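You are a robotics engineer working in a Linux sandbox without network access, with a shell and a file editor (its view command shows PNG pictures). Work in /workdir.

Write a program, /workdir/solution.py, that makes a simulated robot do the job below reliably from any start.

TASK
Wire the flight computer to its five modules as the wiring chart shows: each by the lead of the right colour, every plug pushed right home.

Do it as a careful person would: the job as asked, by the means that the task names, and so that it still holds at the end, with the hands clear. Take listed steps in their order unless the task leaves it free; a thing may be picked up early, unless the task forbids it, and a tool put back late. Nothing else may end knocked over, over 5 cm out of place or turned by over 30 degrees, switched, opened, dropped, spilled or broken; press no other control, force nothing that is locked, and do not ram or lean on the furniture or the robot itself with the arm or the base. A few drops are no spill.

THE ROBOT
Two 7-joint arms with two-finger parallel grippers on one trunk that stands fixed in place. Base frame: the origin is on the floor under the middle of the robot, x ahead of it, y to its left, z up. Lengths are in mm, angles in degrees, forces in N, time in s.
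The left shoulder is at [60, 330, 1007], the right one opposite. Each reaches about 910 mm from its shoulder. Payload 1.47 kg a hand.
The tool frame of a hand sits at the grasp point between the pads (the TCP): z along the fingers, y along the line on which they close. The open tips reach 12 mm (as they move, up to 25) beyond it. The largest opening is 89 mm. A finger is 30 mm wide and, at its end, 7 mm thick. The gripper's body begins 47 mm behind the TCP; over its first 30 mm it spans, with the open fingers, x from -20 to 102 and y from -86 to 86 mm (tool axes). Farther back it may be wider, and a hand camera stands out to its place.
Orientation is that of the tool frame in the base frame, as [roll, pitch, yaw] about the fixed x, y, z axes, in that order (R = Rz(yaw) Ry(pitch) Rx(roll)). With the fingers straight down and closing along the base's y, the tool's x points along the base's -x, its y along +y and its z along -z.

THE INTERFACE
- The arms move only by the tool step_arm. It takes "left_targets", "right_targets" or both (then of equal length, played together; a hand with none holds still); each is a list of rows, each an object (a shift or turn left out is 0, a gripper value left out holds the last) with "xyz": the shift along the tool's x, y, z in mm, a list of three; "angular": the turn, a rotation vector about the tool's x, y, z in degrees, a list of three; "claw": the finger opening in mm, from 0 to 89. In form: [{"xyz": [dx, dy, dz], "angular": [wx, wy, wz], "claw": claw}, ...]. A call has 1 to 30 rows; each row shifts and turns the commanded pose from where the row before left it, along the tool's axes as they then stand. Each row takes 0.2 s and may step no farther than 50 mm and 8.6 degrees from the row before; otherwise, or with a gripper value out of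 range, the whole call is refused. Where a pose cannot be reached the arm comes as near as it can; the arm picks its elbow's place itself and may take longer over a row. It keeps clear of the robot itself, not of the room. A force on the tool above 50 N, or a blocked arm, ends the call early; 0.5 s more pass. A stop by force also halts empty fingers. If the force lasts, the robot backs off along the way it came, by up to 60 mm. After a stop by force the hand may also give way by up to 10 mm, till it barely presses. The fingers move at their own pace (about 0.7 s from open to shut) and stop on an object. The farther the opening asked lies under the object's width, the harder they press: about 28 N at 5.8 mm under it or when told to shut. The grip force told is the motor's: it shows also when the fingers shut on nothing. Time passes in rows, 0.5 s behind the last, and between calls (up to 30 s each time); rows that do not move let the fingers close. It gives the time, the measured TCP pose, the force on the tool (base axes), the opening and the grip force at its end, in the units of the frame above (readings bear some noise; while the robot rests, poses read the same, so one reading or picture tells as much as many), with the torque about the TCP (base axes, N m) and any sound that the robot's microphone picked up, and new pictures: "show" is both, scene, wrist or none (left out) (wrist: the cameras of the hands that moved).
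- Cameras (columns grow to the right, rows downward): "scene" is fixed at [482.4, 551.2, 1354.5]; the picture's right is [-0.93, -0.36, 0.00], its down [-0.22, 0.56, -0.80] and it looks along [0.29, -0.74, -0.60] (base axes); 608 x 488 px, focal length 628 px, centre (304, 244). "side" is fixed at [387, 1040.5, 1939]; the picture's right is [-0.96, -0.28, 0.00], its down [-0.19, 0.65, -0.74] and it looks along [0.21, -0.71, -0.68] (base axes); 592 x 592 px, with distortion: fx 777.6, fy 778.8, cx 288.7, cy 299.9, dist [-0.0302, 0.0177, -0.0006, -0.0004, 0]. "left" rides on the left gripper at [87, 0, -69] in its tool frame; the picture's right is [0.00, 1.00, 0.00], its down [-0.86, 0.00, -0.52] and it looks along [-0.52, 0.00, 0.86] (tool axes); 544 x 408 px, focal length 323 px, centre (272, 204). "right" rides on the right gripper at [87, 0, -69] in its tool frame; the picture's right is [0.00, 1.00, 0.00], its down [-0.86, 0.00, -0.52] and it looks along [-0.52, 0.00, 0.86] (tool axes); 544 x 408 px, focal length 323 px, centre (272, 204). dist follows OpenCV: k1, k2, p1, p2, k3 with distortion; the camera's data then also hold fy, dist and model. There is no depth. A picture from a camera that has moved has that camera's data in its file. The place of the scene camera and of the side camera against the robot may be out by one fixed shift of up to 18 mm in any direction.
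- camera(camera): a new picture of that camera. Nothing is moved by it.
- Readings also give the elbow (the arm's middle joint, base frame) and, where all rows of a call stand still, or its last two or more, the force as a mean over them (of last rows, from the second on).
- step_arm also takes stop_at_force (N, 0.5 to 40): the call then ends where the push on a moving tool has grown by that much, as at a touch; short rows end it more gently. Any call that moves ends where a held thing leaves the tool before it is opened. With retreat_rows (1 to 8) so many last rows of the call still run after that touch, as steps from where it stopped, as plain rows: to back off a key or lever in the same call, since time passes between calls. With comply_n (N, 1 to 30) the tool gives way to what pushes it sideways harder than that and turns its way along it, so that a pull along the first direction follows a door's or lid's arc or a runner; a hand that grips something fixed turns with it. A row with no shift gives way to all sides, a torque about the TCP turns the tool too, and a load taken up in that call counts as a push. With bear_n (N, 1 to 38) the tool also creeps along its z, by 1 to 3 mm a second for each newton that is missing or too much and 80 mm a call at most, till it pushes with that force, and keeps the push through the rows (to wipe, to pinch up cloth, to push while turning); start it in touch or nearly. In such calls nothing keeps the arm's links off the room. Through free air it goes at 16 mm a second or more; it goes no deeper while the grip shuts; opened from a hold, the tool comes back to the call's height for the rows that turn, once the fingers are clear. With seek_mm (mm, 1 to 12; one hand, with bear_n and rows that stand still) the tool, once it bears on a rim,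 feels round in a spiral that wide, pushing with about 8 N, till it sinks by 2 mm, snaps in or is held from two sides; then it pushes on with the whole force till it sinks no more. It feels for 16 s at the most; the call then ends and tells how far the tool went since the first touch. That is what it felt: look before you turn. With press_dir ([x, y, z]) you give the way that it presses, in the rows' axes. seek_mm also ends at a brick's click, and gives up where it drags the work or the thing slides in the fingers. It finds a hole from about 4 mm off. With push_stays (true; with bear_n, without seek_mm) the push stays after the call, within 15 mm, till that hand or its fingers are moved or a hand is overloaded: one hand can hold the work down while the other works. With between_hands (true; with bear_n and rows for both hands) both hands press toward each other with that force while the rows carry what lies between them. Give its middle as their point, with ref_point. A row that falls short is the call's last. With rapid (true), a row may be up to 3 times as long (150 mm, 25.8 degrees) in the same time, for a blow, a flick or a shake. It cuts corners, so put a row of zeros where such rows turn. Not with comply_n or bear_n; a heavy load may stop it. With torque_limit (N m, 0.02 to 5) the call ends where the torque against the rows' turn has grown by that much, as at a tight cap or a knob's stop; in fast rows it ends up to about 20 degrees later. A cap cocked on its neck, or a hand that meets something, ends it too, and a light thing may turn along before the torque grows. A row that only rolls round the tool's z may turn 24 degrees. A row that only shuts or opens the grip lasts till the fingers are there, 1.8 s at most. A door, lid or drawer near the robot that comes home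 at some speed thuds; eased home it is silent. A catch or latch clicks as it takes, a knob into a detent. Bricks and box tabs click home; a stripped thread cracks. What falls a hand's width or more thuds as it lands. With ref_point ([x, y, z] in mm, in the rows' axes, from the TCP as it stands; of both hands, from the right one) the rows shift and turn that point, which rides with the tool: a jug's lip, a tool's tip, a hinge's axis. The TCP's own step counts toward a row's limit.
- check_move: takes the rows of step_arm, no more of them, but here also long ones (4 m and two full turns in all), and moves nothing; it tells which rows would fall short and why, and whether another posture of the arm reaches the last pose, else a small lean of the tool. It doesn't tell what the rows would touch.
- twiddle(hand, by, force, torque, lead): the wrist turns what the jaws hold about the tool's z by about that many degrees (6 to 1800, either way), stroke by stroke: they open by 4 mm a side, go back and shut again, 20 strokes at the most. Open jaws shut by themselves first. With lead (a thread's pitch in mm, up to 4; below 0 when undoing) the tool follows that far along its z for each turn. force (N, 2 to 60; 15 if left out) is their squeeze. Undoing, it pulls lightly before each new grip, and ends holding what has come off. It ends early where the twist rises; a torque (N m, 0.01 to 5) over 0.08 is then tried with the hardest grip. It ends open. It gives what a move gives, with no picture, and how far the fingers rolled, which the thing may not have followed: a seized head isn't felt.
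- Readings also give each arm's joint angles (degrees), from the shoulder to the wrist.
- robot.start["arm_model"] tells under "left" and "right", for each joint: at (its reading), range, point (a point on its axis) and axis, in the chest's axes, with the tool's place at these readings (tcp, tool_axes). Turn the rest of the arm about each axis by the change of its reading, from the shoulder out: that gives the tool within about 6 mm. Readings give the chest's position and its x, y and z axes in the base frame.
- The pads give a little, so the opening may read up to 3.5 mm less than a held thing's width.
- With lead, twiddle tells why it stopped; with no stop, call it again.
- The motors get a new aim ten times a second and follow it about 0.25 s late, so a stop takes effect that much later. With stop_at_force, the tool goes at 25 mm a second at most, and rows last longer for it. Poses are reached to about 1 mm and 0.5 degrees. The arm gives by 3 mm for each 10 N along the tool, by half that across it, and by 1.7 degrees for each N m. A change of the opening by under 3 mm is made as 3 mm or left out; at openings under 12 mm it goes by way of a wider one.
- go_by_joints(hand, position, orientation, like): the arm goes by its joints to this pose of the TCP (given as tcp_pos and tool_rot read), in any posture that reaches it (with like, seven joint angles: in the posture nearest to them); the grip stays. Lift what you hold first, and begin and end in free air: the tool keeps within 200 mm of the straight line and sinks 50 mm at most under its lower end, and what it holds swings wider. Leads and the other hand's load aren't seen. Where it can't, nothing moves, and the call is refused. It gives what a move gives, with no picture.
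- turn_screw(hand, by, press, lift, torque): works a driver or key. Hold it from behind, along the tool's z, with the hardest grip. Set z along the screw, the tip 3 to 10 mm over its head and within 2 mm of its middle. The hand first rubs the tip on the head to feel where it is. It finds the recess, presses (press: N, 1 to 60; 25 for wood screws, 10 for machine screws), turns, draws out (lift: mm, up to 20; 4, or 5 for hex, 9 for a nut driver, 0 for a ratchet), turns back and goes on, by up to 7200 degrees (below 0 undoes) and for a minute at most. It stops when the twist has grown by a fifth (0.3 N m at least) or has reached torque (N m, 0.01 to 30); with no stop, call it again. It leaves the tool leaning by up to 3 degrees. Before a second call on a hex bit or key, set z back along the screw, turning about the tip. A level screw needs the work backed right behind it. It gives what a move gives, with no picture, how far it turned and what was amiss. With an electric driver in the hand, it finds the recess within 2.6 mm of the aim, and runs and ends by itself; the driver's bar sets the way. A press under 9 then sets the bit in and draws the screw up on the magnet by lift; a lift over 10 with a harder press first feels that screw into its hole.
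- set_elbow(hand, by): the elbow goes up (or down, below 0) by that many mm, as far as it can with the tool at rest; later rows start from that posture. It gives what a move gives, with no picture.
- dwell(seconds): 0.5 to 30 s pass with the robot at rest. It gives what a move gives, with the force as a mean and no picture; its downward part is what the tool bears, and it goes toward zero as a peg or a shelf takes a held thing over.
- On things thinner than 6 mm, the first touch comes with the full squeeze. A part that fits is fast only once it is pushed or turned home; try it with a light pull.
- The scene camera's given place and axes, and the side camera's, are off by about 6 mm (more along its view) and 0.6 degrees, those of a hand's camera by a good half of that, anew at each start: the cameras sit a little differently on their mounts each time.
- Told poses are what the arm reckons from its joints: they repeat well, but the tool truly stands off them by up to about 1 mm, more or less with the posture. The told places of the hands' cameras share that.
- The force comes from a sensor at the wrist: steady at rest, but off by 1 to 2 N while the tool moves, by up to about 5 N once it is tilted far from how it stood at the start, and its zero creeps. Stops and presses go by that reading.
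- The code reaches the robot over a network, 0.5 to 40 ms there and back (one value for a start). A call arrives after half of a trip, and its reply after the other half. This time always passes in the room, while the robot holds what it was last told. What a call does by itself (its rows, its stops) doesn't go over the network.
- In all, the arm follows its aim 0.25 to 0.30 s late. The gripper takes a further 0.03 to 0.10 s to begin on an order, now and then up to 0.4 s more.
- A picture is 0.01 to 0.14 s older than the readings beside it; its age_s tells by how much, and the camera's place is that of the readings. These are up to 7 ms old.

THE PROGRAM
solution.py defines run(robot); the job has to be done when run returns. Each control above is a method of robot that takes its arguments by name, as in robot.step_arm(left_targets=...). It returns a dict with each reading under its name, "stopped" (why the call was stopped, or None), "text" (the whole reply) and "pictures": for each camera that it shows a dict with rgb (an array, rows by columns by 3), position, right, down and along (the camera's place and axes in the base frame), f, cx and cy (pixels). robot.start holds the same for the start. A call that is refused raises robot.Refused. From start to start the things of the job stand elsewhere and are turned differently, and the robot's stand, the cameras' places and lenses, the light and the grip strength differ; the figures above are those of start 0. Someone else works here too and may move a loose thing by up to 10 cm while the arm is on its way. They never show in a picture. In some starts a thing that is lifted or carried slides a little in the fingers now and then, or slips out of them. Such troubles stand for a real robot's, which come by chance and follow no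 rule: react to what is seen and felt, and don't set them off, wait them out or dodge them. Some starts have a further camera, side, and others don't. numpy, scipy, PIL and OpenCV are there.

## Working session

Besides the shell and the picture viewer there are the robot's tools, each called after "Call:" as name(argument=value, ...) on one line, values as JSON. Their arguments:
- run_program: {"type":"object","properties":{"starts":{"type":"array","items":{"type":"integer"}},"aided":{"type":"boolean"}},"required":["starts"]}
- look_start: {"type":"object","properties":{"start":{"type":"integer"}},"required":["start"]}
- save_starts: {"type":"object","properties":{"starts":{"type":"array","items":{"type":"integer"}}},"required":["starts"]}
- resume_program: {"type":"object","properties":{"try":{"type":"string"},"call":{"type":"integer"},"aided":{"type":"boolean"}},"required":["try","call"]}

Start 0 reads:
time: 0.0
left_tcp_pos: [440.0, 143.9, 997.8]
left_tool_rot: [179.9, -0.1, 180.0]
left_contact_force: [0.0, 0.0, 0.0]
left_wrist_torque: [0.0, 0.0, 0.0]
left_opening: 88.8
left_finger_force: 0.1
left_joint angles: [39.8, -10.2, -12.8, 122.4, -2.4, 67.6, -151.8]
left_elbow: [66.0, 340.3, 1303.9]
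right_tcp_pos: [374.4, -271.9, 1093.6]
right_tool_rot: [-179.9, 0.0, -180.0]
right_contact_force: [0.0, 0.0, 0.0]
right_wrist_torque: [0.0, 0.0, 0.0]
right_opening: 88.8
right_finger_force: 0.0
right_joint angles: [73.4, -45.7, -39.4, 122.5, -27.2, 95.2, -139.2]
right_elbow: [40.0, -513.0, 1241.2]
chest position: [-0.2, -0.0, 1007.0]
chest axes: [[1.0, 0.0, 0.0], [0.0, 1.0, 0.0], [0.0, 0.0, 1.0]]
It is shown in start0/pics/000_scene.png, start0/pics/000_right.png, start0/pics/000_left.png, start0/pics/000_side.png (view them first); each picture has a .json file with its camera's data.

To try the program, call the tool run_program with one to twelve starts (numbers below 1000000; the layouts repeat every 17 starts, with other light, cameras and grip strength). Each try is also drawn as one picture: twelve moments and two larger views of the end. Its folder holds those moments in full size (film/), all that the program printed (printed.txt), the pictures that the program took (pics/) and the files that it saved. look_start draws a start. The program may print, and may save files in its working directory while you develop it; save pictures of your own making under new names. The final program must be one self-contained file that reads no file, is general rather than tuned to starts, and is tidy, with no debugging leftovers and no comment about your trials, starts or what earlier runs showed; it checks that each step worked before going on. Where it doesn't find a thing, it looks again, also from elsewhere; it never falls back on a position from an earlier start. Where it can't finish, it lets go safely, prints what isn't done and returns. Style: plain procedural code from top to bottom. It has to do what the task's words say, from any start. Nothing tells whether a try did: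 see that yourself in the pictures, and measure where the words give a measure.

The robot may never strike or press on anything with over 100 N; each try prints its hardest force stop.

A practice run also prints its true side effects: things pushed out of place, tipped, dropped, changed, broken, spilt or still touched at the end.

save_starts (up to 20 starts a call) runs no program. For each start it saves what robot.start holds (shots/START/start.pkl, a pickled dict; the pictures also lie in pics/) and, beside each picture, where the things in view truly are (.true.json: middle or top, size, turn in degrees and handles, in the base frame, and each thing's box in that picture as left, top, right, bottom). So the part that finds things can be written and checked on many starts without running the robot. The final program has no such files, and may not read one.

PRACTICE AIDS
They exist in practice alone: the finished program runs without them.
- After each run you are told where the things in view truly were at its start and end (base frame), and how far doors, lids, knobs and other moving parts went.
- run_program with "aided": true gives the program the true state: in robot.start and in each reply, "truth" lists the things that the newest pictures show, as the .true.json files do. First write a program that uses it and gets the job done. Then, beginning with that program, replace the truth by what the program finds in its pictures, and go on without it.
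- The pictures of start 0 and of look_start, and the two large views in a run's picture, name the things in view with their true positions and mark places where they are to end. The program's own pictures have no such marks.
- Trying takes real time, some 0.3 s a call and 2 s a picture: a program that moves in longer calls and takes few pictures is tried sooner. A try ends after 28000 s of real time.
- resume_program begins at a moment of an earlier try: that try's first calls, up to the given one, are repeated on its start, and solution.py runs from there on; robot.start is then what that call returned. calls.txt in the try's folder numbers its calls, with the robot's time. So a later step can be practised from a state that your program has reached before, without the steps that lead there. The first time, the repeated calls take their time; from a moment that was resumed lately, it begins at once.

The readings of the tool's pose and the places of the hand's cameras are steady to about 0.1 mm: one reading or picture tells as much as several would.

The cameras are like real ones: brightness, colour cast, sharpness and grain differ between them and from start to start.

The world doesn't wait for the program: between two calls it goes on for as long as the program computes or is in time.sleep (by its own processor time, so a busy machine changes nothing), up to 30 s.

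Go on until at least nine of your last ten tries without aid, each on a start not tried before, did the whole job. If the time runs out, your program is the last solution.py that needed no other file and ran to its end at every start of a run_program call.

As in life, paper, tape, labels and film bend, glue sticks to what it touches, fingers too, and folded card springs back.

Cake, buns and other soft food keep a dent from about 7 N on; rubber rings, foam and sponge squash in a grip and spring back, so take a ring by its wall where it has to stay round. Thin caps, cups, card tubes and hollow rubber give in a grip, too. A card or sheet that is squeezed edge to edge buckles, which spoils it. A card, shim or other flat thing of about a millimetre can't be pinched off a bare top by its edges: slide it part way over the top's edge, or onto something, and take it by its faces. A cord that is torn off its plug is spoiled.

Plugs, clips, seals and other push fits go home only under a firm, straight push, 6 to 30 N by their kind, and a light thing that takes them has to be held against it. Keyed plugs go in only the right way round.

```bash
cd /workdir; ls -laR . | head -50; cat start0/pics/*.json; nproc; free -g; python3 -c "import cv2, scipy, numpy, sys; print(cv2.__version__, scipy.__version__, numpy.__version__, sys.version)"; pip list 2>/dev/null
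```

```text
.:
total 16
drwxr-xr-x  4 agent agent 4096 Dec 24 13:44 .
drwxr-xr-x 22 root  root  4096 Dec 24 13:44 ..
drwxr-xr-x  2 agent agent 4096 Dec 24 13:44 pics
drwxr-xr-x  3 agent agent 4096 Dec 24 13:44 start0

./pics:
total 8
drwxr-xr-x 2 agent agent 4096 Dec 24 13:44 .
drwxr-xr-x 4 agent agent 4096 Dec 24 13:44 ..

./start0:
total 12
drwxr-xr-x 3 agent agent 4096 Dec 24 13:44 .
drwxr-xr-x 4 agent agent 4096 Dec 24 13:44 ..
drwxr-xr-x 2 agent agent 4096 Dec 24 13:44 pics

./start0/pics:
total 1588
drwxr-xr-x 2 agent agent   4096 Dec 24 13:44 .
drwxr-xr-x 3 agent agent   4096 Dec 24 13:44 ..
-rw-r--r-- 1 agent agent    194 Jan  1  1970 000_left.json
-rw-r--r-- 1 agent agent 331078 Jan  1  1970 000_left.png
-rw-r--r-- 1 agent agent    195 Jan  1  1970 000_right.json
-rw-r--r-- 1 agent agent 345482 Jan  1  1970 000_right.png
-rw-r--r-- 1 agent agent    196 Jan  1  1970 000_scene.json
-rw-r--r-- 1 agent agent 466587 Jan  1  1970 000_scene.png
-rw-r--r-- 1 agent agent    278 Jan  1  1970 000_side.json
-rw-r--r-- 1 agent agent 451110 Jan  1  1970 000_side.png
{"position": [352.2, 145.0, 1066.1], "right": [-0.0016, 1.0, -0.0002], "down": [0.8566, 0.0015, 0.5159], "along": [0.5159, 0.0006, -0.8567], "f": 323.0, "cx": 272.0, "cy": 204.0, "age_s": 0.014}{"position": [287.4, -271.9, 1163.0], "right": [-0.0015, 1.0, -0.003], "down": [0.8556, 0.0028, 0.5175], "along": [0.5175, -0.0018, -0.8556], "f": 323.0, "cx": 272.0, "cy": 204.0, "age_s": 0.038}{"position": [482.4, 551.2, 1354.5], "right": [-0.9327, -0.3606, 0.0], "down": [-0.2171, 0.5616, -0.7984], "along": [0.288, -0.7447, -0.6021], "f": 627.8, "cx": 304.0, "cy": 244.0, "age_s": 0.095}{"position": [387.0, 1040.5, 1939.0], "right": [-0.9586, -0.2848, 0.0], "down": [-0.1927, 0.6486, -0.7363], "along": [0.2097, -0.7058, -0.6767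], "f": 777.6, "cx": 288.7, "cy": 299.9, "fy": 778.8, "dist": [-0.0302, 0.0177, -0.0006, -0.0004, 0], "model": "radial", "age_s": 0.108}2
               total        used        free      shared  buff/cache   available
Mem:               3           0           3           0           0           3
Swap:              0           0           0
4.12.0 1.16.1 2.3.5 3.13.15 (main, Aug  5 2026, 12:25:43) [GCC 15.3.0]
```

View /workdir/start0/pics/000_scene.png

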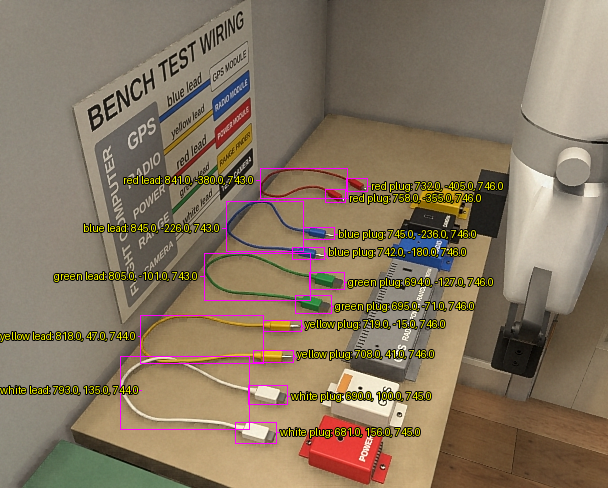

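View /workdir/start0/pics/000_right.png

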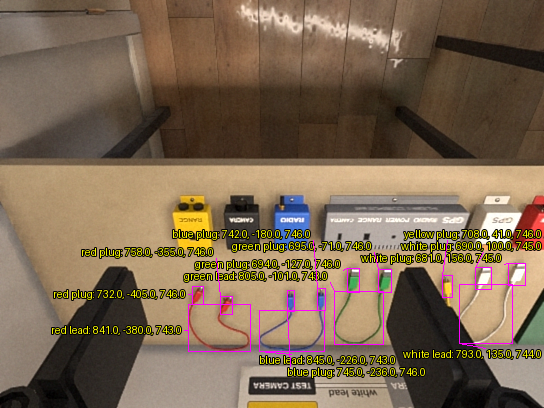

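View /workdir/start0/pics/000_left.png

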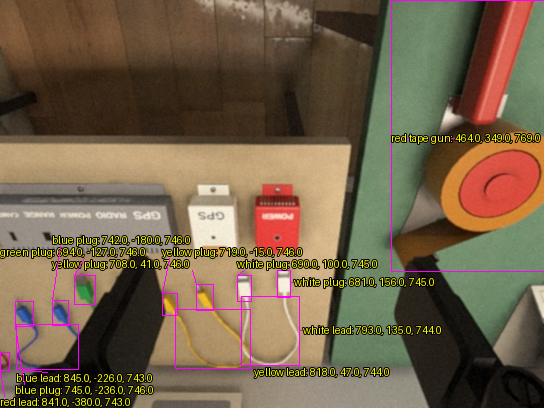

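View /workdir/start0/pics/000_side.png

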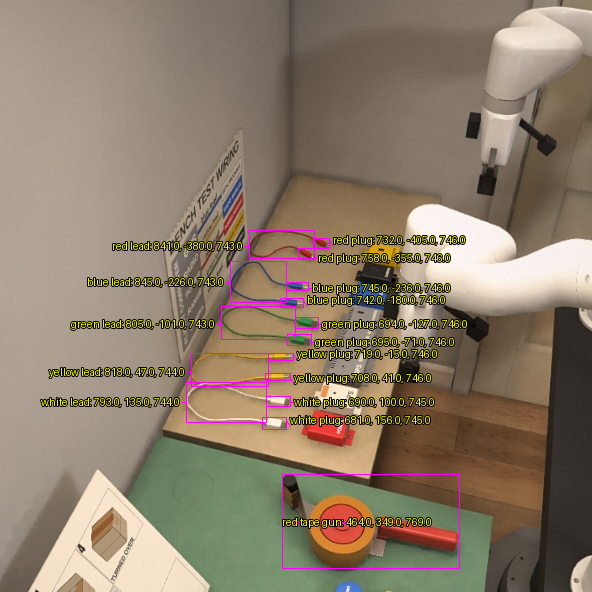

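Call:
save_starts(starts=[0,1,2,3,4,5,6,7,8,9,10,11,12,13,14,15,16])

```text
shots/0: start.pkl, pics/000_scene.true.json, pics/000_right.true.json, pics/000_left.true.json, pics/000_side.true.json
shots/1: start.pkl, pics/000_scene.true.json, pics/000_right.true.json, pics/000_left.true.json, pics/000_side.true.json
shots/2: start.pkl, pics/000_scene.true.json, pics/000_right.true.json, pics/000_left.true.json, pics/000_side.true.json
shots/3: start.pkl, pics/000_scene.true.json, pics/000_right.true.json, pics/000_left.true.json, pics/000_side.true.json
shots/4: start.pkl, pics/000_scene.true.json, pics/000_right.true.json, pics/000_left.true.json, pics/000_side.true.json
shots/5: start.pkl, pics/000_scene.true.json, pics/000_right.true.json, pics/000_left.true.json, pics/000_side.true.json
shots/6: start.pkl, pics/000_scene.true.json, pics/000_right.true.json, pics/000_left.true.json, pics/000_side.true.json
shots/7: start.pkl, pics/000_scene.true.json, pics/000_right.true.json, pics/000_left.true.json, pics/000_side.true.json
shots/8: start.pkl, pics/000_scene.true.json, pics/000_right.true.json, pics/000_left.true.json, pics/000_side.true.json
shots/9: start.pkl, pics/000_scene.true.json, pics/000_right.true.json, pics/000_left.true.json, pics/000_side.true.json
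shots/10: start.pkl, pics/000_scene.true.json, pics/000_right.true.json, pics/000_left.true.json, pics/000_side.true.json
shots/11: start.pkl, pics/000_scene.true.json, pics/000_right.true.json, pics/000_left.true.json, pics/000_side.true.json
shots/12: start.pkl, pics/000_scene.true.json, pics/000_right.true.json, pics/000_left.true.json, pics/000_side.true.json
shots/13: start.pkl, pics/000_scene.true.json, pics/000_right.true.json, pics/000_left.true.json, pics/000_side.true.json
shots/14: start.pkl, pics/000_scene.true.json, pics/000_right.true.json, pics/000_left.true.json, pics/000_side.true.json
shots/15: start.pkl, pics/000_scene.true.json, pics/000_right.true.json, pics/000_left.true.json, pics/000_side.true.json
shots/16: start.pkl, pics/000_scene.true.json, pics/000_right.true.json, pics/000_left.true.json, pics/000_side.true.json
```

```bash
cd /workdir; ls shots/0 shots/0/pics; cat shots/0/pics/000_scene.true.json; python3 -c "
import pickle
s=pickle.load(open('shots/0/start.pkl','rb'))
for k,v in s.items():
    if k=='pictures':
        for c,p in v.items(): print(c,{a:(b if a!='rgb' else b.shape) for a,b in p.items()})
    else: print(k,v)
"
```

```text
shots/0:
pics
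start.pkl

shots/0/pics:
000_left.json
000_left.png
000_left.true.json
000_right.json
000_right.png
000_right.true.json
000_scene.json
000_scene.png
000_scene.true.json
000_side.json
000_side.png
000_side.true.json
{"time_s": 0.0, "things": [{"name": "white lead", "centre": [793.0, 135.0, 744.0], "corners": [[853.0, 163.0, 746.0], [702.0, 157.0, 745.0], [712.0, 102.0, 745.0], [855.0, 114.0, 749.0]], "top_z": 749.0, "box": [120, 356, 249, 429]}, {"name": "white plug", "centre": [681.0, 156.0, 745.0], "size": [17.0, 10.0, 47.0], "yaw": -87.0, "tilt": 90, "foot_top_z": [740.0, 750.0], "box": [235, 422, 276, 443]}, {"name": "white plug", "centre": [690.0, 100.0, 745.0], "size": [17.0, 10.0, 47.0], "yaw": -86.0, "tilt": 90, "foot_top_z": [740.0, 750.0], "box": [248, 385, 287, 404]}, {"name": "yellow lead", "centre": [818.0, 47.0, 744.0], "corners": [[870.0, 92.0, 742.0], [730.0, 49.0, 747.0], [742.0, -7.0, 746.0], [876.0, 30.0, 742.0]], "top_z": 747.0, "box": [140, 315, 263, 363]}, {"name": "yellow plug", "centre": [708.0, 41.0, 746.0], "size": [12.0, 12.0, 52.0], "yaw": -71.0, "tilt": 89, "foot_top_z": [740.0, 753.0], "box": [253, 350, 293, 362]}, {"name": "yellow plug", "centre": [719.0, -15.0, 746.0], "size": [12.0, 12.0, 52.0], "yaw": -72.0, "tilt": 90, "foot_top_z": [740.0, 752.0], "box": [263, 320, 301, 331]}, {"name": "green lead", "centre": [805.0, -101.0, 743.0], "corners": [[868.0, -78.0, 742.0], [719.0, -72.0, 746.0], [718.0, -128.0, 746.0], [864.0, -127.0, 742.0]], "top_z": 746.0, "box": [204, 253, 310, 300]}, {"name": "green plug", "centre": [695.0, -71.0, 746.0], "size": [16.0, 13.0, 51.0], "yaw": -91.0, "tilt": 90, "foot_top_z": [740.0, 753.0], "box": [295, 295, 331, 313]}, {"name": "green plug", "centre": [694.0, -127.0, 746.0], "size": [16.0, 13.0, 51.0], "yaw":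 -91.0, "tilt": 90, "foot_top_z": [740.0, 753.0], "box": [309, 272, 344, 289]}, {"name": "blue lead", "centre": [845.0, -226.0, 743.0], "corners": [[766.0, -178.0, 746.0], [769.0, -234.0, 746.0], [867.0, -295.0, 742.0], [897.0, -211.0, 742.0]], "top_z": 746.0, "box": [226, 201, 303, 251]}, {"name": "blue plug", "centre": [742.0, -180.0, 746.0], "size": [12.0, 12.0, 52.0], "yaw": -87.0, "tilt": 90, "foot_top_z": [740.0, 752.0], "box": [292, 247, 324, 259]}, {"name": "blue plug", "centre": [745.0, -236.0, 746.0], "size": [12.0, 12.0, 52.0], "yaw": -87.0, "tilt": 90, "foot_top_z": [740.0, 752.0], "box": [303, 227, 334, 239]}, {"name": "red lead", "centre": [841.0, -380.0, 743.0], "corners": [[875.0, -318.0, 742.0], [752.0, -415.0, 746.0], [783.0, -427.0, 743.0], [896.0, -385.0, 742.0]], "top_z": 746.0, "box": [260, 168, 347, 198]}, {"name": "red plug", "centre": [758.0, -355.0, 746.0], "size": [12.0, 12.0, 48.0], "yaw": -117.0, "tilt": 90, "foot_top_z": [740.0, 752.0], "box": [325, 189, 345, 202]}, {"name": "red plug", "centre": [732.0, -405.0, 746.0], "size": [12.0, 12.0, 48.0], "yaw": -117.0, "tilt": 90, "foot_top_z": [740.0, 752.0], "box": [346, 178, 367, 191]}, {"name": "red tape gun", "centre": [464.0, 349.0, 769.0], "size": [307.0, 125.0, 58.0], "yaw": 2.0, "tilt": 0, "foot_top_z": [740.0, 798.0], "handles": [[371.0, 328.0, 769.0]]}]}stopped None
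text time: 0.0
left_tcp_pos: [440.0, 143.9, 997.8]
left_tool_rot: [179.9, -0.1, 180.0]
left_contact_force: [0.0, 0.0, 0.0]
left_wrist_torque: [0.0, 0.0, 0.0]
left_opening: 88.8
left_finger_force: 0.1
left_joint angles: [39.8, -10.2, -12.8, 122.4, -2.4, 67.6, -151.8]
left_elbow: [66.0, 340.3, 1303.9]
right_tcp_pos: [374.4, -271.9, 1093.6]
right_tool_rot: [-179.9, 0.0, -180.0]
right_contact_force: [0.0, 0.0, 0.0]
right_wrist_torque: [0.0, 0.0, 0.0]
right_opening: 88.8
right_finger_force: 0.0
right_joint angles: [73.4, -45.7, -39.4, 122.5, -27.2, 95.2, -139.2]
right_elbow: [40.0, -513.0, 1241.2]
chest position: [-0.2, -0.0, 1007.0]
chest axes: [[1.0, 0.0, 0.0], [0.0, 1.0, 0.0], [0.0, 0.0, 1.0]]
time 0.0
left_tcp_pos [440.0, 143.9, 997.8]
left_tool_rot [179.9, -0.1, 180.0]
left_contact_force [0.0, 0.0, 0.0]
left_wrist_torque [0.0, 0.0, 0.0]
left_opening 88.8
left_finger_force 0.1
left_joint angles [39.8, -10.2, -12.8, 122.4, -2.4, 67.6, -151.8]
left_elbow [66.0, 340.3, 1303.9]
right_tcp_pos [374.4, -271.9, 1093.6]
right_tool_rot [-179.9, 0.0, -180.0]
right_contact_force [0.0, 0.0, 0.0]
right_wrist_torque [0.0, 0.0, 0.0]
right_opening 88.8
right_finger_force 0.0
right_joint angles [73.4, -45.7, -39.4, 122.5, -27.2, 95.2, -139.2]
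right_elbow [40.0, -513.0, 1241.2]
chest position [-0.2, -0.0, 1007.0]
chest axes [[1.0, 0.0, 0.0], [0.0, 1.0, 0.0], [0.0, 0.0, 1.0]]
scene {'position': array([ 482.4,  551.2, 1354.5]), 'right': array([-0.9327, -0.3606,  0.    ]), 'down': array([-0.2171,  0.5616, -0.7984]), 'along': array([ 0.288 , -0.7447, -0.6021]), 'f': 627.8, 'cx': 304.0, 'cy': 244.0, 'age_s': 0.095, 'rgb': (488, 608, 3)}
right {'position': array([ 287.4, -271.9, 1163. ]), 'right': array([-0.0015,  1.    , -0.003 ]), 'down': array([0.8556, 0.0028, 0.5175]), 'along': array([ 0.5175, -0.0018, -0.8556]), 'f': 323.0, 'cx': 272.0, 'cy': 204.0, 'age_s': 0.038, 'rgb': (408, 544, 3)}
left {'position': array([ 352.2,  145. , 1066.1]), 'right': array([-1.6e-03,  1.0e+00, -2.0e-04]), 'down': array([0.8566, 0.0015, 0.5159]), 'along': array([ 5.159e-01,  6.000e-04, -8.567e-01]), 'f': 323.0, 'cx': 272.0, 'cy': 204.0, 'age_s': 0.014, 'rgb': (408, 544, 3)}
side {'position': array([ 387. , 1040.5, 1939. ]), 'right': array([-0.9586, -0.2848,  0.    ]), 'down': array([-0.1927,  0.6486, -0.7363]), 'along': array([ 0.2097, -0.7058, -0.6767]), 'f': 777.6, 'cx': 288.7, 'cy': 299.9, 'fy': 778.8, 'dist': array([-0.0302,  0.0177, -0.0006, -0.0004,  0.    ]), 'model': 'radial', 'age_s': 0.108, 'rgb': (592, 592, 3)}
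arm_model {'left': {'at': [39.84, -10.15, -12.82, 122.44, -2.44, 67.57, -151.84], 'range': [[-175.0, 175.0], [-116.0, 118.0], [-175.0, 175.0], [-3.0, 181.0], [-175.0, 175.0], [-95.0, 178.0], [-175.0, 175.0]], 'point': [[60.0, 330.0, 0.0], [60.0, 330.0, 0.0], [20.3, 363.1, 288.4], [66.5, 339.8, 297.4], [373.2, 179.4, 237.8], [373.2, 179.4, 237.8], [440.0, 143.6, 140.7]], 'axis': [[0.0, 0.0, -1.0], [0.6407, 0.7678, 0.0], [0.1354, -0.1129, -0.9843], [0.457, 0.8886, -0.0391], [-0.8145, 0.4358, 0.383], [0.4719, 0.8817, 0.0003], [0.0013, -0.001, 1.0]], 'slides': [False, False, False, False, False, False, False], 'tcp': [439.8, 143.8, -9.1], 'tool_axes': [[-1.0, -0.0001, 0.0013], [-0.0001, 1.0, 0.001], [-0.0013, 0.001, -1.0]]}, 'right': {'at': [73.35, -45.65, -39.44, 122.45, -27.24, 95.24, -139.2], 'range': [[-175.0, 175.0], [-116.0, 118.0], [-175.0, 175.0], [-3.0, 181.0], [-175.0, 175.0], [-95.0, 178.0], [-175.0, 175.0]], 'point': [[60.0, -330.0, 0.0], [60.0, -330.0, 0.0], [0.0, -530.7, 204.8], [40.1, -513.1, 233.8], [316.7, -321.2, 333.6], [316.7, -321.2, 333.6], [374.3, -271.7, 236.6]], 'axis': [[0.0, 0.0, 1.0], [-0.9581, 0.2865, 0.0], [-0.2049, -0.6851, 0.699], [-0.6127, 0.6467, 0.4543], [0.7541, 0.6505, 0.0909], [-0.6531, 0.7573, -0.0017], [0.0007, -0.0017, -1.0]], 'slides': [False, False, False, False, False, False, False], 'tcp': [374.4, -272.0, 86.8], 'tool_axes': [[-1.0, 0.0005, -0.0007], [0.0005, 1.0, -0.0017], [0.0007, -0.0017, -1.0]]}}
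```

```bash
cd /workdir; mkdir -p v; cat > mont.py <<'E'
import pickle, numpy as np, cv2
for g,name in enumerate([range(0,6),range(6,12),range(12,17)]):
    ims=[]
    for i in name:
        s=pickle.load(open(f'shots/{i}/start.pkl','rb'))
        im=s['pictures']['scene']['rgb'][:,:,::-1].copy()
        print(i,im.shape,s['pictures']['scene']['position'],s['pictures']['scene']['f'],s['pictures']['left']['rgb'].shape,s['pictures']['left']['f'],list(s['pictures']),s['left_tcp_pos'],s['right_tcp_pos'],s['chest position'] if 'chest position' in s else '')
        im=cv2.resize(im,(608,488)); cv2.putText(im,str(i),(5,25),0,1,(0,255,255),2)
        ims.append(im)
    while len(ims)<6: ims.append(ims[0]*0)
    cv2.imwrite(f'v/m{g}.png',np.vstack([np.hstack(ims[:3]),np.hstack(ims[3:])]))
E
python3 mont.py
```

```text
0 (488, 608, 3) [ 482.4  551.2 1354.5] 627.8 (408, 544, 3) 323.0 ['scene', 'right', 'left', 'side'] [440.0, 143.9, 997.8] [374.4, -271.9, 1093.6] [-0.2, -0.0, 1007.0]
1 (488, 608, 3) [ 405.9  -62.2 1829.6] 590.9 (408, 544, 3) 323.0 ['scene', 'right', 'left', 'side'] [444.1, 674.0, 1033.8] [436.4, -154.7, 1026.9] [-0.0, 0.1, 1006.9]
2 (488, 608, 3) [ 469.2  649.2 1380. ] 657.5 (408, 544, 3) 323.0 ['scene', 'right', 'left', 'side'] [480.7, 231.4, 997.6] [412.1, -210.6, 1026.1] [0.1, -0.1, 1007.1]
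3 (488, 608, 3) [ 303.1  604.2 1137.6] 618.2 (408, 544, 3) 323.0 ['scene', 'right', 'left', 'side'] [449.3, 108.1, 992.6] [466.8, -271.6, 987.3] [-0.2, -0.1, 1007.1]
4 (488, 608, 3) [ 402.5  484.8 1520.8] 670.4 (408, 544, 3) 323.0 ['scene', 'right', 'left', 'side'] [455.1, 83.9, 1040.7] [242.7, -560.3, 1062.8] [0.0, 0.0, 1007.0]
5 (488, 608, 3) [ 460.8  419.  1486.7] 647.3 (408, 544, 3) 323.0 ['scene', 'right', 'left', 'side'] [443.5, 132.2, 999.0] [529.9, -306.9, 1030.9] [-0.0, 0.0, 1006.9]
6 (488, 608, 3) [ 457.7  423.4 1523.6] 634.7 (408, 544, 3) 323.0 ['scene', 'right', 'left', 'side'] [446.7, 121.0, 1058.6] [381.6, -261.0, 1087.2] [-0.1, -0.1, 1006.9]
7 (488, 608, 3) [ 431.   -20.7 1887.8] 610.3 (408, 544, 3) 323.0 ['scene', 'right', 'left', 'side'] [503.6, 593.9, 988.7] [507.7, -428.4, 1012.9] [-0.1, -0.1, 1007.0]
8 (488, 608, 3) [ 358.7  457.6 1470.9] 656.7 (408, 544, 3) 323.0 ['scene', 'right', 'left', 'side'] [440.5, 141.1, 1033.8] [394.0, -242.5, 1076.7] [-0.1, 0.1, 1006.9]
9 (488, 608, 3) [ 495.5  495.2 1517.3] 609.6 (408, 544, 3) 323.0 ['scene', 'right', 'left', 'side'] [372.2, 121.3, 1077.5] [465.8, -286.3, 988.9] [0.1, -0.1, 1007.1]
10 (488, 608, 3) [ 452.2  565.2 1373.8] 601.3 (408, 544, 3) 323.0 ['scene', 'right', 'left', 'side'] [485.4, 112.1, 1006.6] [376.5, -268.2, 1065.1] [0.0, -0.0, 1006.9]
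11 (488, 608, 3) [ 265.8 -554.5 1519.3] 669.8 (408, 544, 3) 323.0 ['scene', 'right', 'left', 'side'] [452.9, 97.2, 1052.0] [410.4, -214.5, 1050.0] [-0.0, -0.1, 1007.1]
12 (488, 608, 3) [ 395.8  481.5 1398.9] 648.8 (408, 544, 3) 323.0 ['scene', 'right', 'left', 'side'] [377.4, 104.8, 1075.6] [497.0, -419.9, 1005.0] [0.0, -0.0, 1006.9]
13 (488, 608, 3) [ 527.2  358.7 1574.6] 613.3 (408, 544, 3) 323.0 ['scene', 'right', 'left', 'side'] [446.3, 122.8, 1059.8] [463.2, -350.6, 1012.5] [-0.1, 0.0, 1007.1]
14 (488, 608, 3) [ 523.3  541.  1332.8] 590.7 (408, 544, 3) 323.0 ['scene', 'right', 'left', 'side'] [460.3, 51.1, 1021.1] [418.8, -331.3, 1032.0] [-0.1, -0.1, 1007.0]
15 (488, 608, 3) [ 490.3  492.  1409.2] 557.9 (408, 544, 3) 323.0 ['scene', 'right', 'left', 'side'] [440.8, 142.3, 1067.3] [427.0, -275.0, 1082.3] [0.1, -0.0, 1007.0]
16 (488, 608, 3) [ 511.   442.  1425.8] 649.4 (408, 544, 3) 323.0 ['scene', 'right', 'left', 'side'] [447.5, 117.0, 1043.9] [383.6, -259.0, 1094.1] [-0.1, -0.1, 1007.0]
```

View /workdir/v/m0.png

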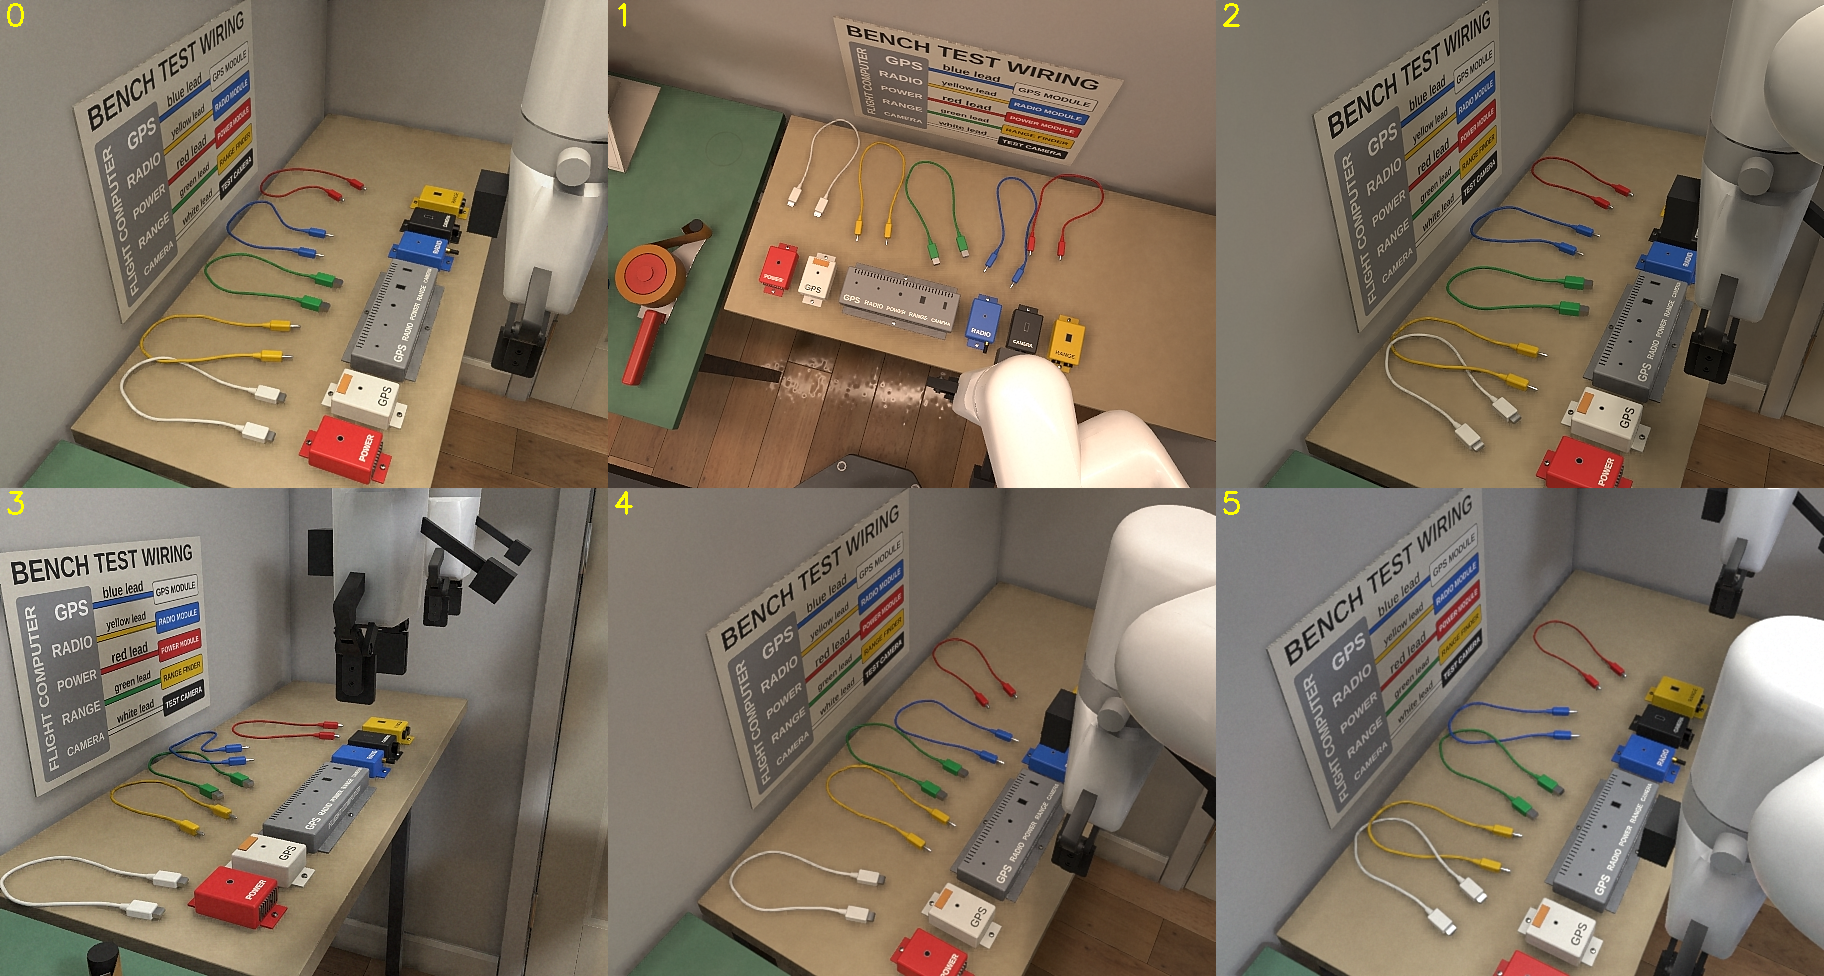

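View /workdir/v/m1.png

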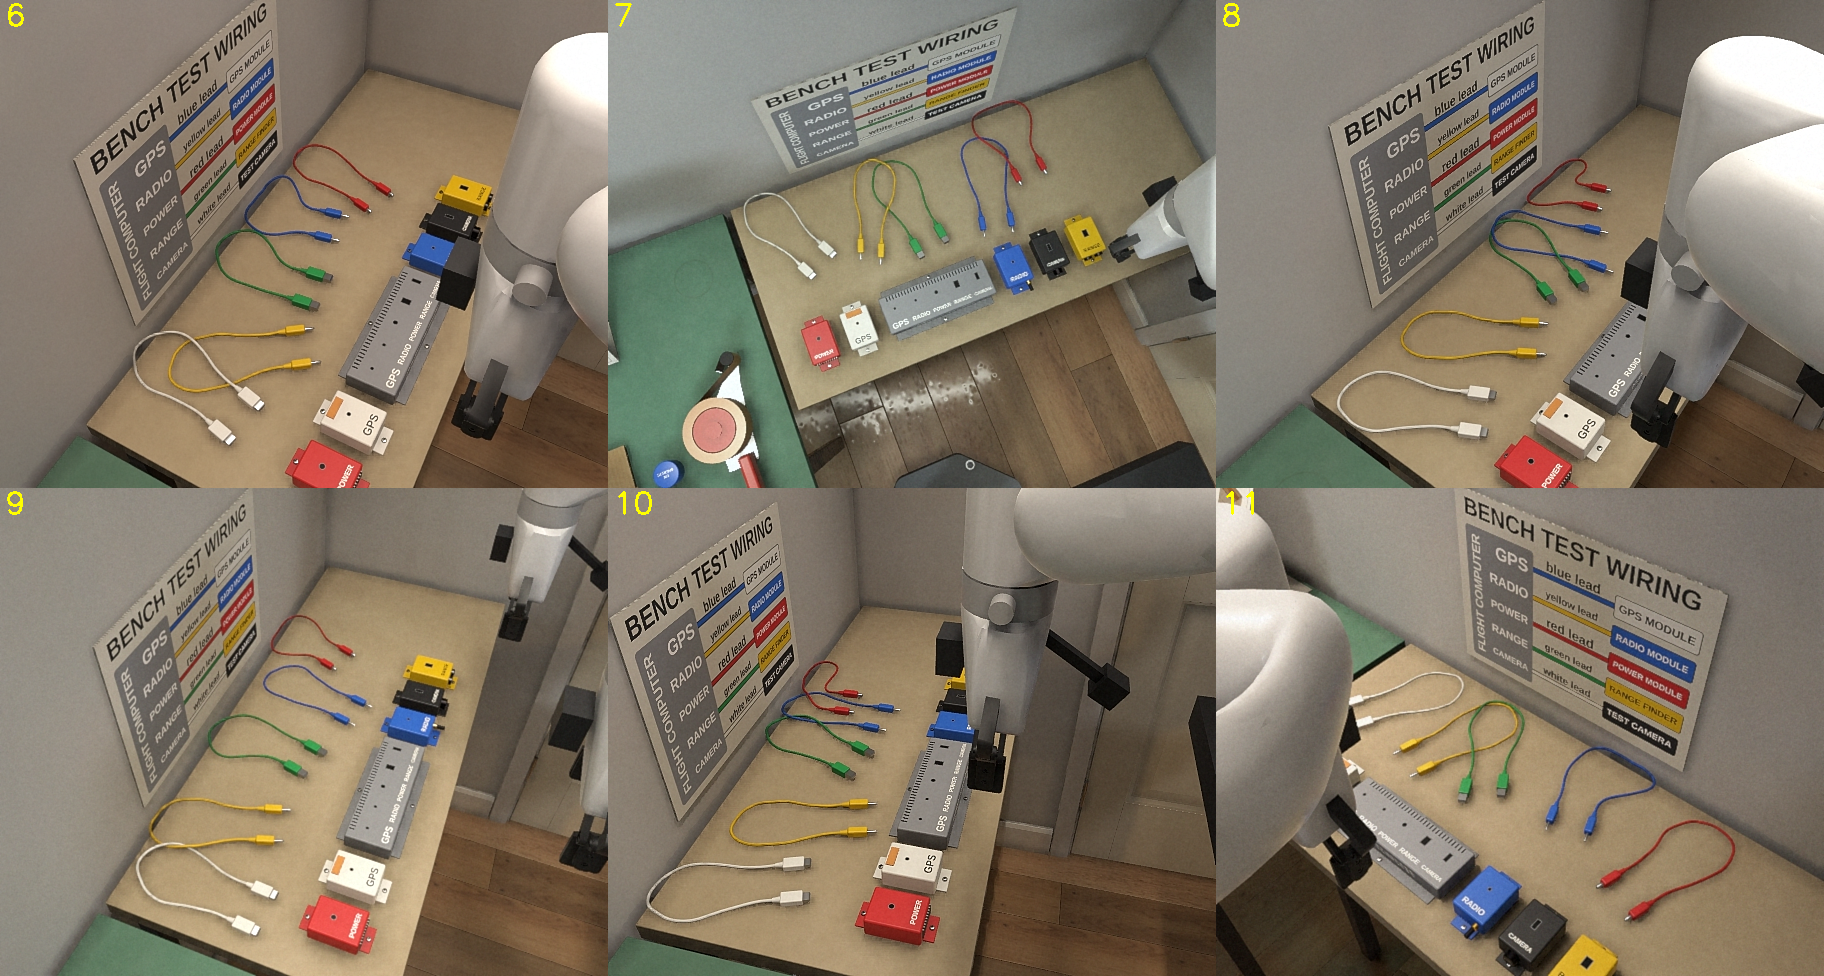

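View /workdir/v/m2.png

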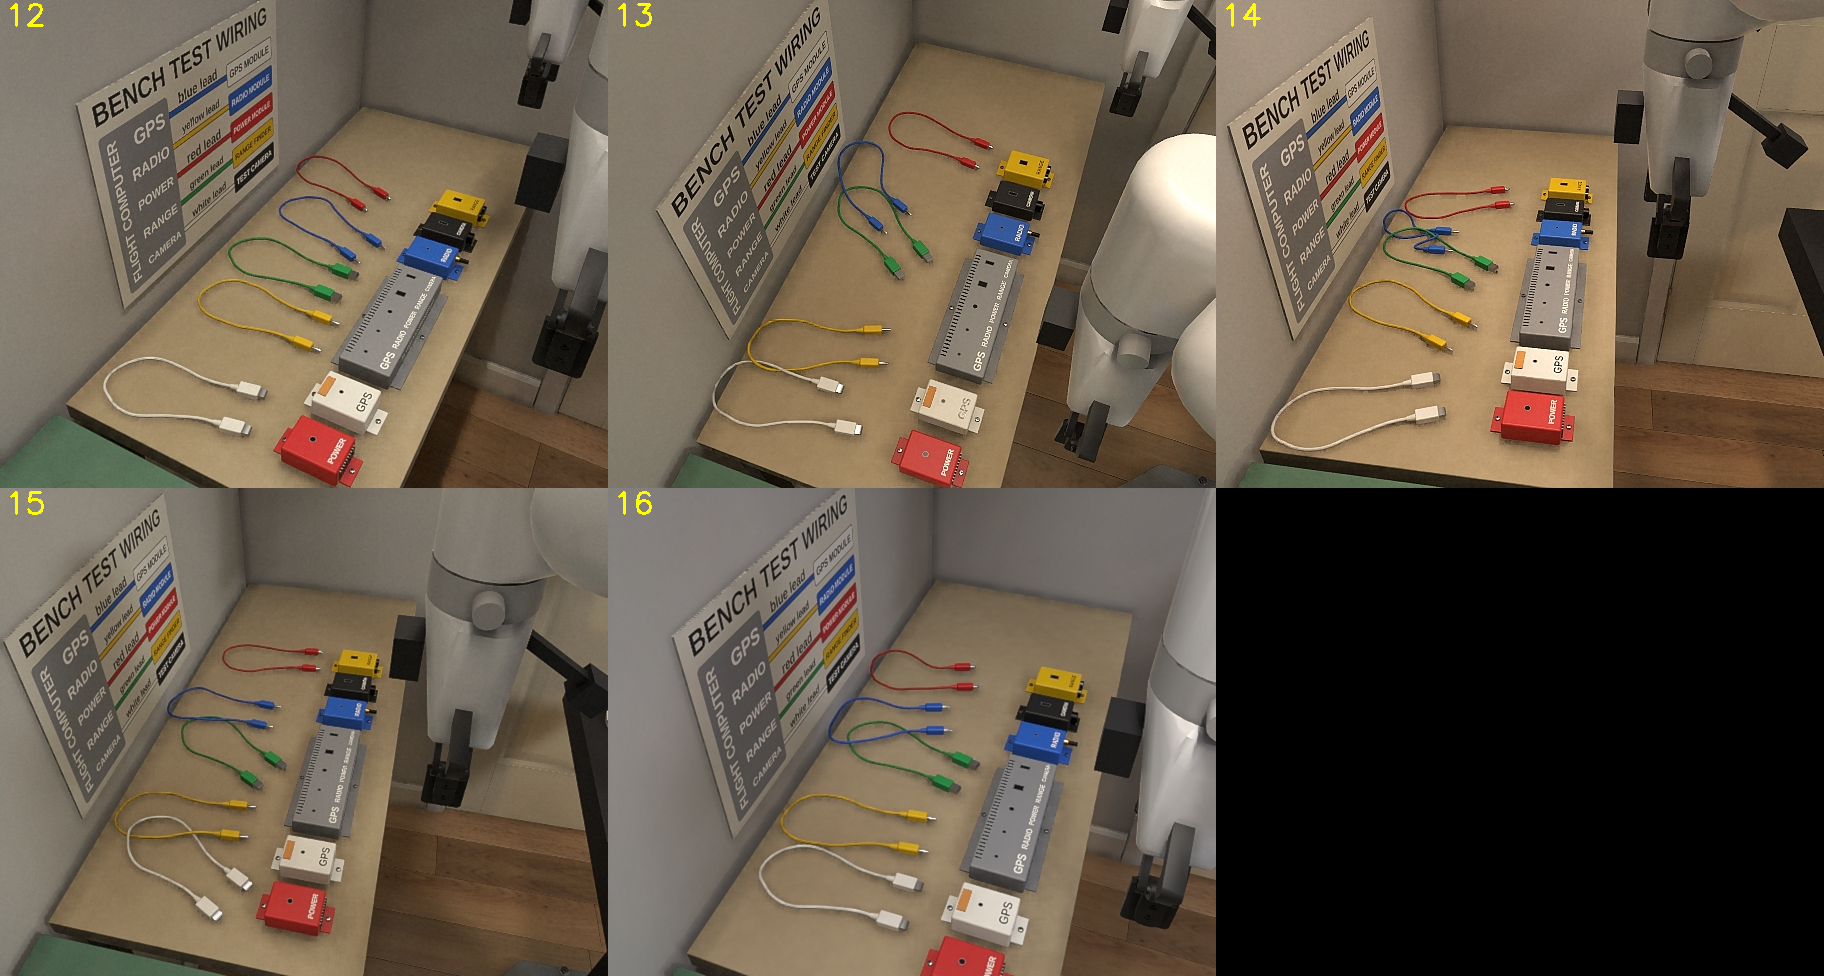

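```bash
cd /workdir; cat > tr.py <<'E'
import json,glob
for i in range(17):
    T={}
    for f in glob.glob(f'shots/{i}/pics/*.true.json'):
        for t in json.load(open(f))['things']:
            T[(t['name'],tuple(t.get('centre',t.get('top',[]))))]=t
    print(i,' '.join(f"{k[0][:2]}({k[1][0]:.0f},{k[1][1]:.0f},{k[1][2]:.0f}|{t['yaw']:.0f},{t['tilt']})" for k,t in sorted(T.items(),key=lambda a:-a[0][1][1]) if 'plug' in k[0]), set(k[0] for k in T if 'plug' not in k[0] and 'lead' not in k[0]))
E
python3 tr.py; python3 -c "
import cv2
im=cv2.imread('shots/1/pics/000_scene.png')
cv2.imwrite('v/a.png',cv2.resize(im[100:380,130:520],None,fx=4,fy=4,interpolation=cv2.INTER_CUBIC))
"
```

```text
0 wh(681,156,745|-87,90) wh(690,100,745|-86,90) ye(708,41,746|-71,89) ye(719,-15,746|-72,90) gr(695,-71,746|-91,90) gr(694,-127,746|-91,90) bl(742,-180,746|-87,90) bl(745,-236,746|-87,90) re(758,-355,746|-117,90) re(732,-405,746|-117,90) {'red tape gun'}
1 wh(722,262,745|-97,90) wh(715,207,745|-97,90) ye(687,126,746|-82,90) ye(695,70,746|-82,90) gr(679,-22,746|-60,90) gr(707,-70,746|-60,90) bl(689,-129,746|-107,90) bl(673,-182,746|-107,90) re(740,-195,746|-84,90) re(746,-250,746|-85,90) {'brown carton back wall'}
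2 wh(714,250,745|-113,90) wh(692,198,745|-113,90) ye(692,156,746|-90,88) ye(702,101,746|-87,90) gr(680,6,746|-77,90) gr(693,-48,746|-77,90) bl(730,-119,746|-99,90) bl(722,-175,746|-99,90) re(724,-263,746|-111,90) re(703,-315,746|-111,90) {'red tape gun'}
3 wh(660,191,745|-81,90) wh(668,136,745|-81,90) ye(706,31,746|-107,90) ye(690,-23,746|-107,90) gr(740,-70,746|-112,90) gr(719,-122,746|-112,90) bl(757,-185,746|-55,90) bl(790,-231,746|-55,90) re(669,-346,746|-76,90) re(683,-401,746|-76,90) {'red tape gun'}
4 wh(693,134,745|-71,90) wh(711,81,745|-71,90) ye(685,-2,746|-98,90) ye(677,-58,746|-97,90) gr(714,-96,746|-96,90) gr(708,-151,746|-96,90) bl(670,-201,746|-89,90) bl(670,-257,746|-89,90) re(742,-316,746|-121,90) re(713,-364,746|-121,90) {'red tape gun'}
5 wh(715,120,745|-104,90) wh(702,66,746|-106,88) ye(695,24,746|-81,90) ye(706,-31,746|-79,90) gr(702,-79,746|-106,90) gr(688,-133,746|-103,90) bl(709,-233,746|-65,90) bl(733,-280,746|-64,90) re(718,-369,746|-119,90) re(691,-418,746|-119,90) {'red tape gun'}
6 wh(723,154,745|-103,90) wh(714,97,745|-102,88) ye(674,21,746|-55,90) ye(708,-24,746|-55,90) gr(722,-72,746|-84,90) gr(728,-128,746|-84,90) bl(751,-203,746|-81,90) bl(760,-259,746|-81,90) re(728,-297,746|-109,90) re(710,-350,746|-109,90) {'red tape gun'}
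7 wh(718,77,745|-64,90) wh(743,26,745|-64,90) ye(720,-36,746|-110,90) ye(698,-69,746|-113,89) gr(681,-135,746|-83,90) gr(692,-190,746|-83,90) bl(676,-271,746|-103,90) bl(663,-325,746|-103,90) re(744,-373,746|-86,90) re(747,-429,746|-87,90) {'brown carton back top flap'}
8 wh(677,145,745|-63,90) wh(703,95,745|-63,90) ye(687,4,746|-58,90) ye(717,-43,746|-59,90) gr(734,-106,746|-115,90) gr(709,-156,747|-116,88) bl(697,-200,746|-84,90) bl(749,-271,746|-73,90) re(787,-320,746|-75,90) re(801,-374,746|-75,90) {'red tape gun'}
9 wh(694,188,745|-93,90) wh(691,132,745|-93,90) ye(717,56,746|-70,89) ye(728,0,746|-72,90) gr(731,-85,746|-105,90) gr(717,-139,746|-105,90) bl(693,-221,746|-104,90) bl(679,-275,746|-104,90) re(768,-349,746|-112,90) re(747,-401,746|-112,90) {'red tape gun'}
10 wh(713,147,745|-70,90) wh(733,94,745|-70,90) ye(666,20,746|-74,90) ye(682,-34,746|-74,90) gr(733,-99,746|-113,90) gr(720,-158,746|-113,90) bl(719,-218,746|-95,90) re(787,-253,746|-88,90) bl(710,-280,746|-91,90) re(789,-309,746|-88,90) {'red tape gun'}
11 wh(714,178,745|-114,90) wh(691,127,745|-114,90) ye(699,35,746|-103,90) ye(683,-19,746|-105,90) gr(694,-92,747|-60,88) gr(736,-128,746|-56,90) bl(736,-219,746|-70,90) bl(755,-272,746|-70,90) re(705,-341,746|-106,90) re(690,-395,746|-106,90) {'red tape gun'}
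12 wh(683,110,745|-79,90) wh(694,55,745|-79,90) ye(668,-46,746|-91,90) ye(667,-102,746|-91,90) gr(688,-149,746|-92,90) gr(686,-205,746|-92,90) bl(694,-245,746|-113,90) bl(672,-297,746|-113,90) re(737,-377,746|-113,90) re(716,-429,746|-113,90) {'red tape gun'}
13 wh(699,141,745|-81,90) wh(747,94,746|-87,87) ye(702,42,746|-73,90) ye(716,-9,746|-69,90) gr(729,-123,746|-126,90) gr(696,-169,746|-125,90) bl(785,-193,746|-116,90) bl(759,-244,746|-117,90) re(679,-378,746|-101,90) re(669,-433,746|-101,90) {'red tape gun'}
14 wh(705,104,745|-69,90) wh(725,51,745|-69,90) ye(721,-16,746|-115,90) ye(697,-66,746|-115,90) gr(720,-154,746|-120,90) gr(692,-202,746|-120,90) bl(776,-228,746|-87,90) bl(779,-284,746|-88,90) re(693,-386,746|-72,90) re(711,-439,746|-72,90) {'red tape gun'}
15 wh(690,164,745|-117,90) wh(665,114,745|-116,90) ye(694,49,746|-84,88) ye(698,-7,746|-85,90) gr(698,-61,746|-119,90) gr(673,-111,746|-120,90) bl(718,-189,746|-93,88) bl(719,-243,746|-92,90) re(668,-368,746|-84,90) re(674,-424,746|-84,90) {'red tape gun'}
16 wh(681,61,745|-89,90) wh(682,5,745|-89,90) ye(694,-45,746|-82,90) ye(701,-100,746|-82,90) gr(687,-169,746|-103,90) gr(675,-224,746|-103,90) bl(733,-274,746|-69,90) bl(753,-327,746|-69,90) re(722,-394,746|-69,90) re(742,-447,746|-69,90) {'red tape gun'}
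```

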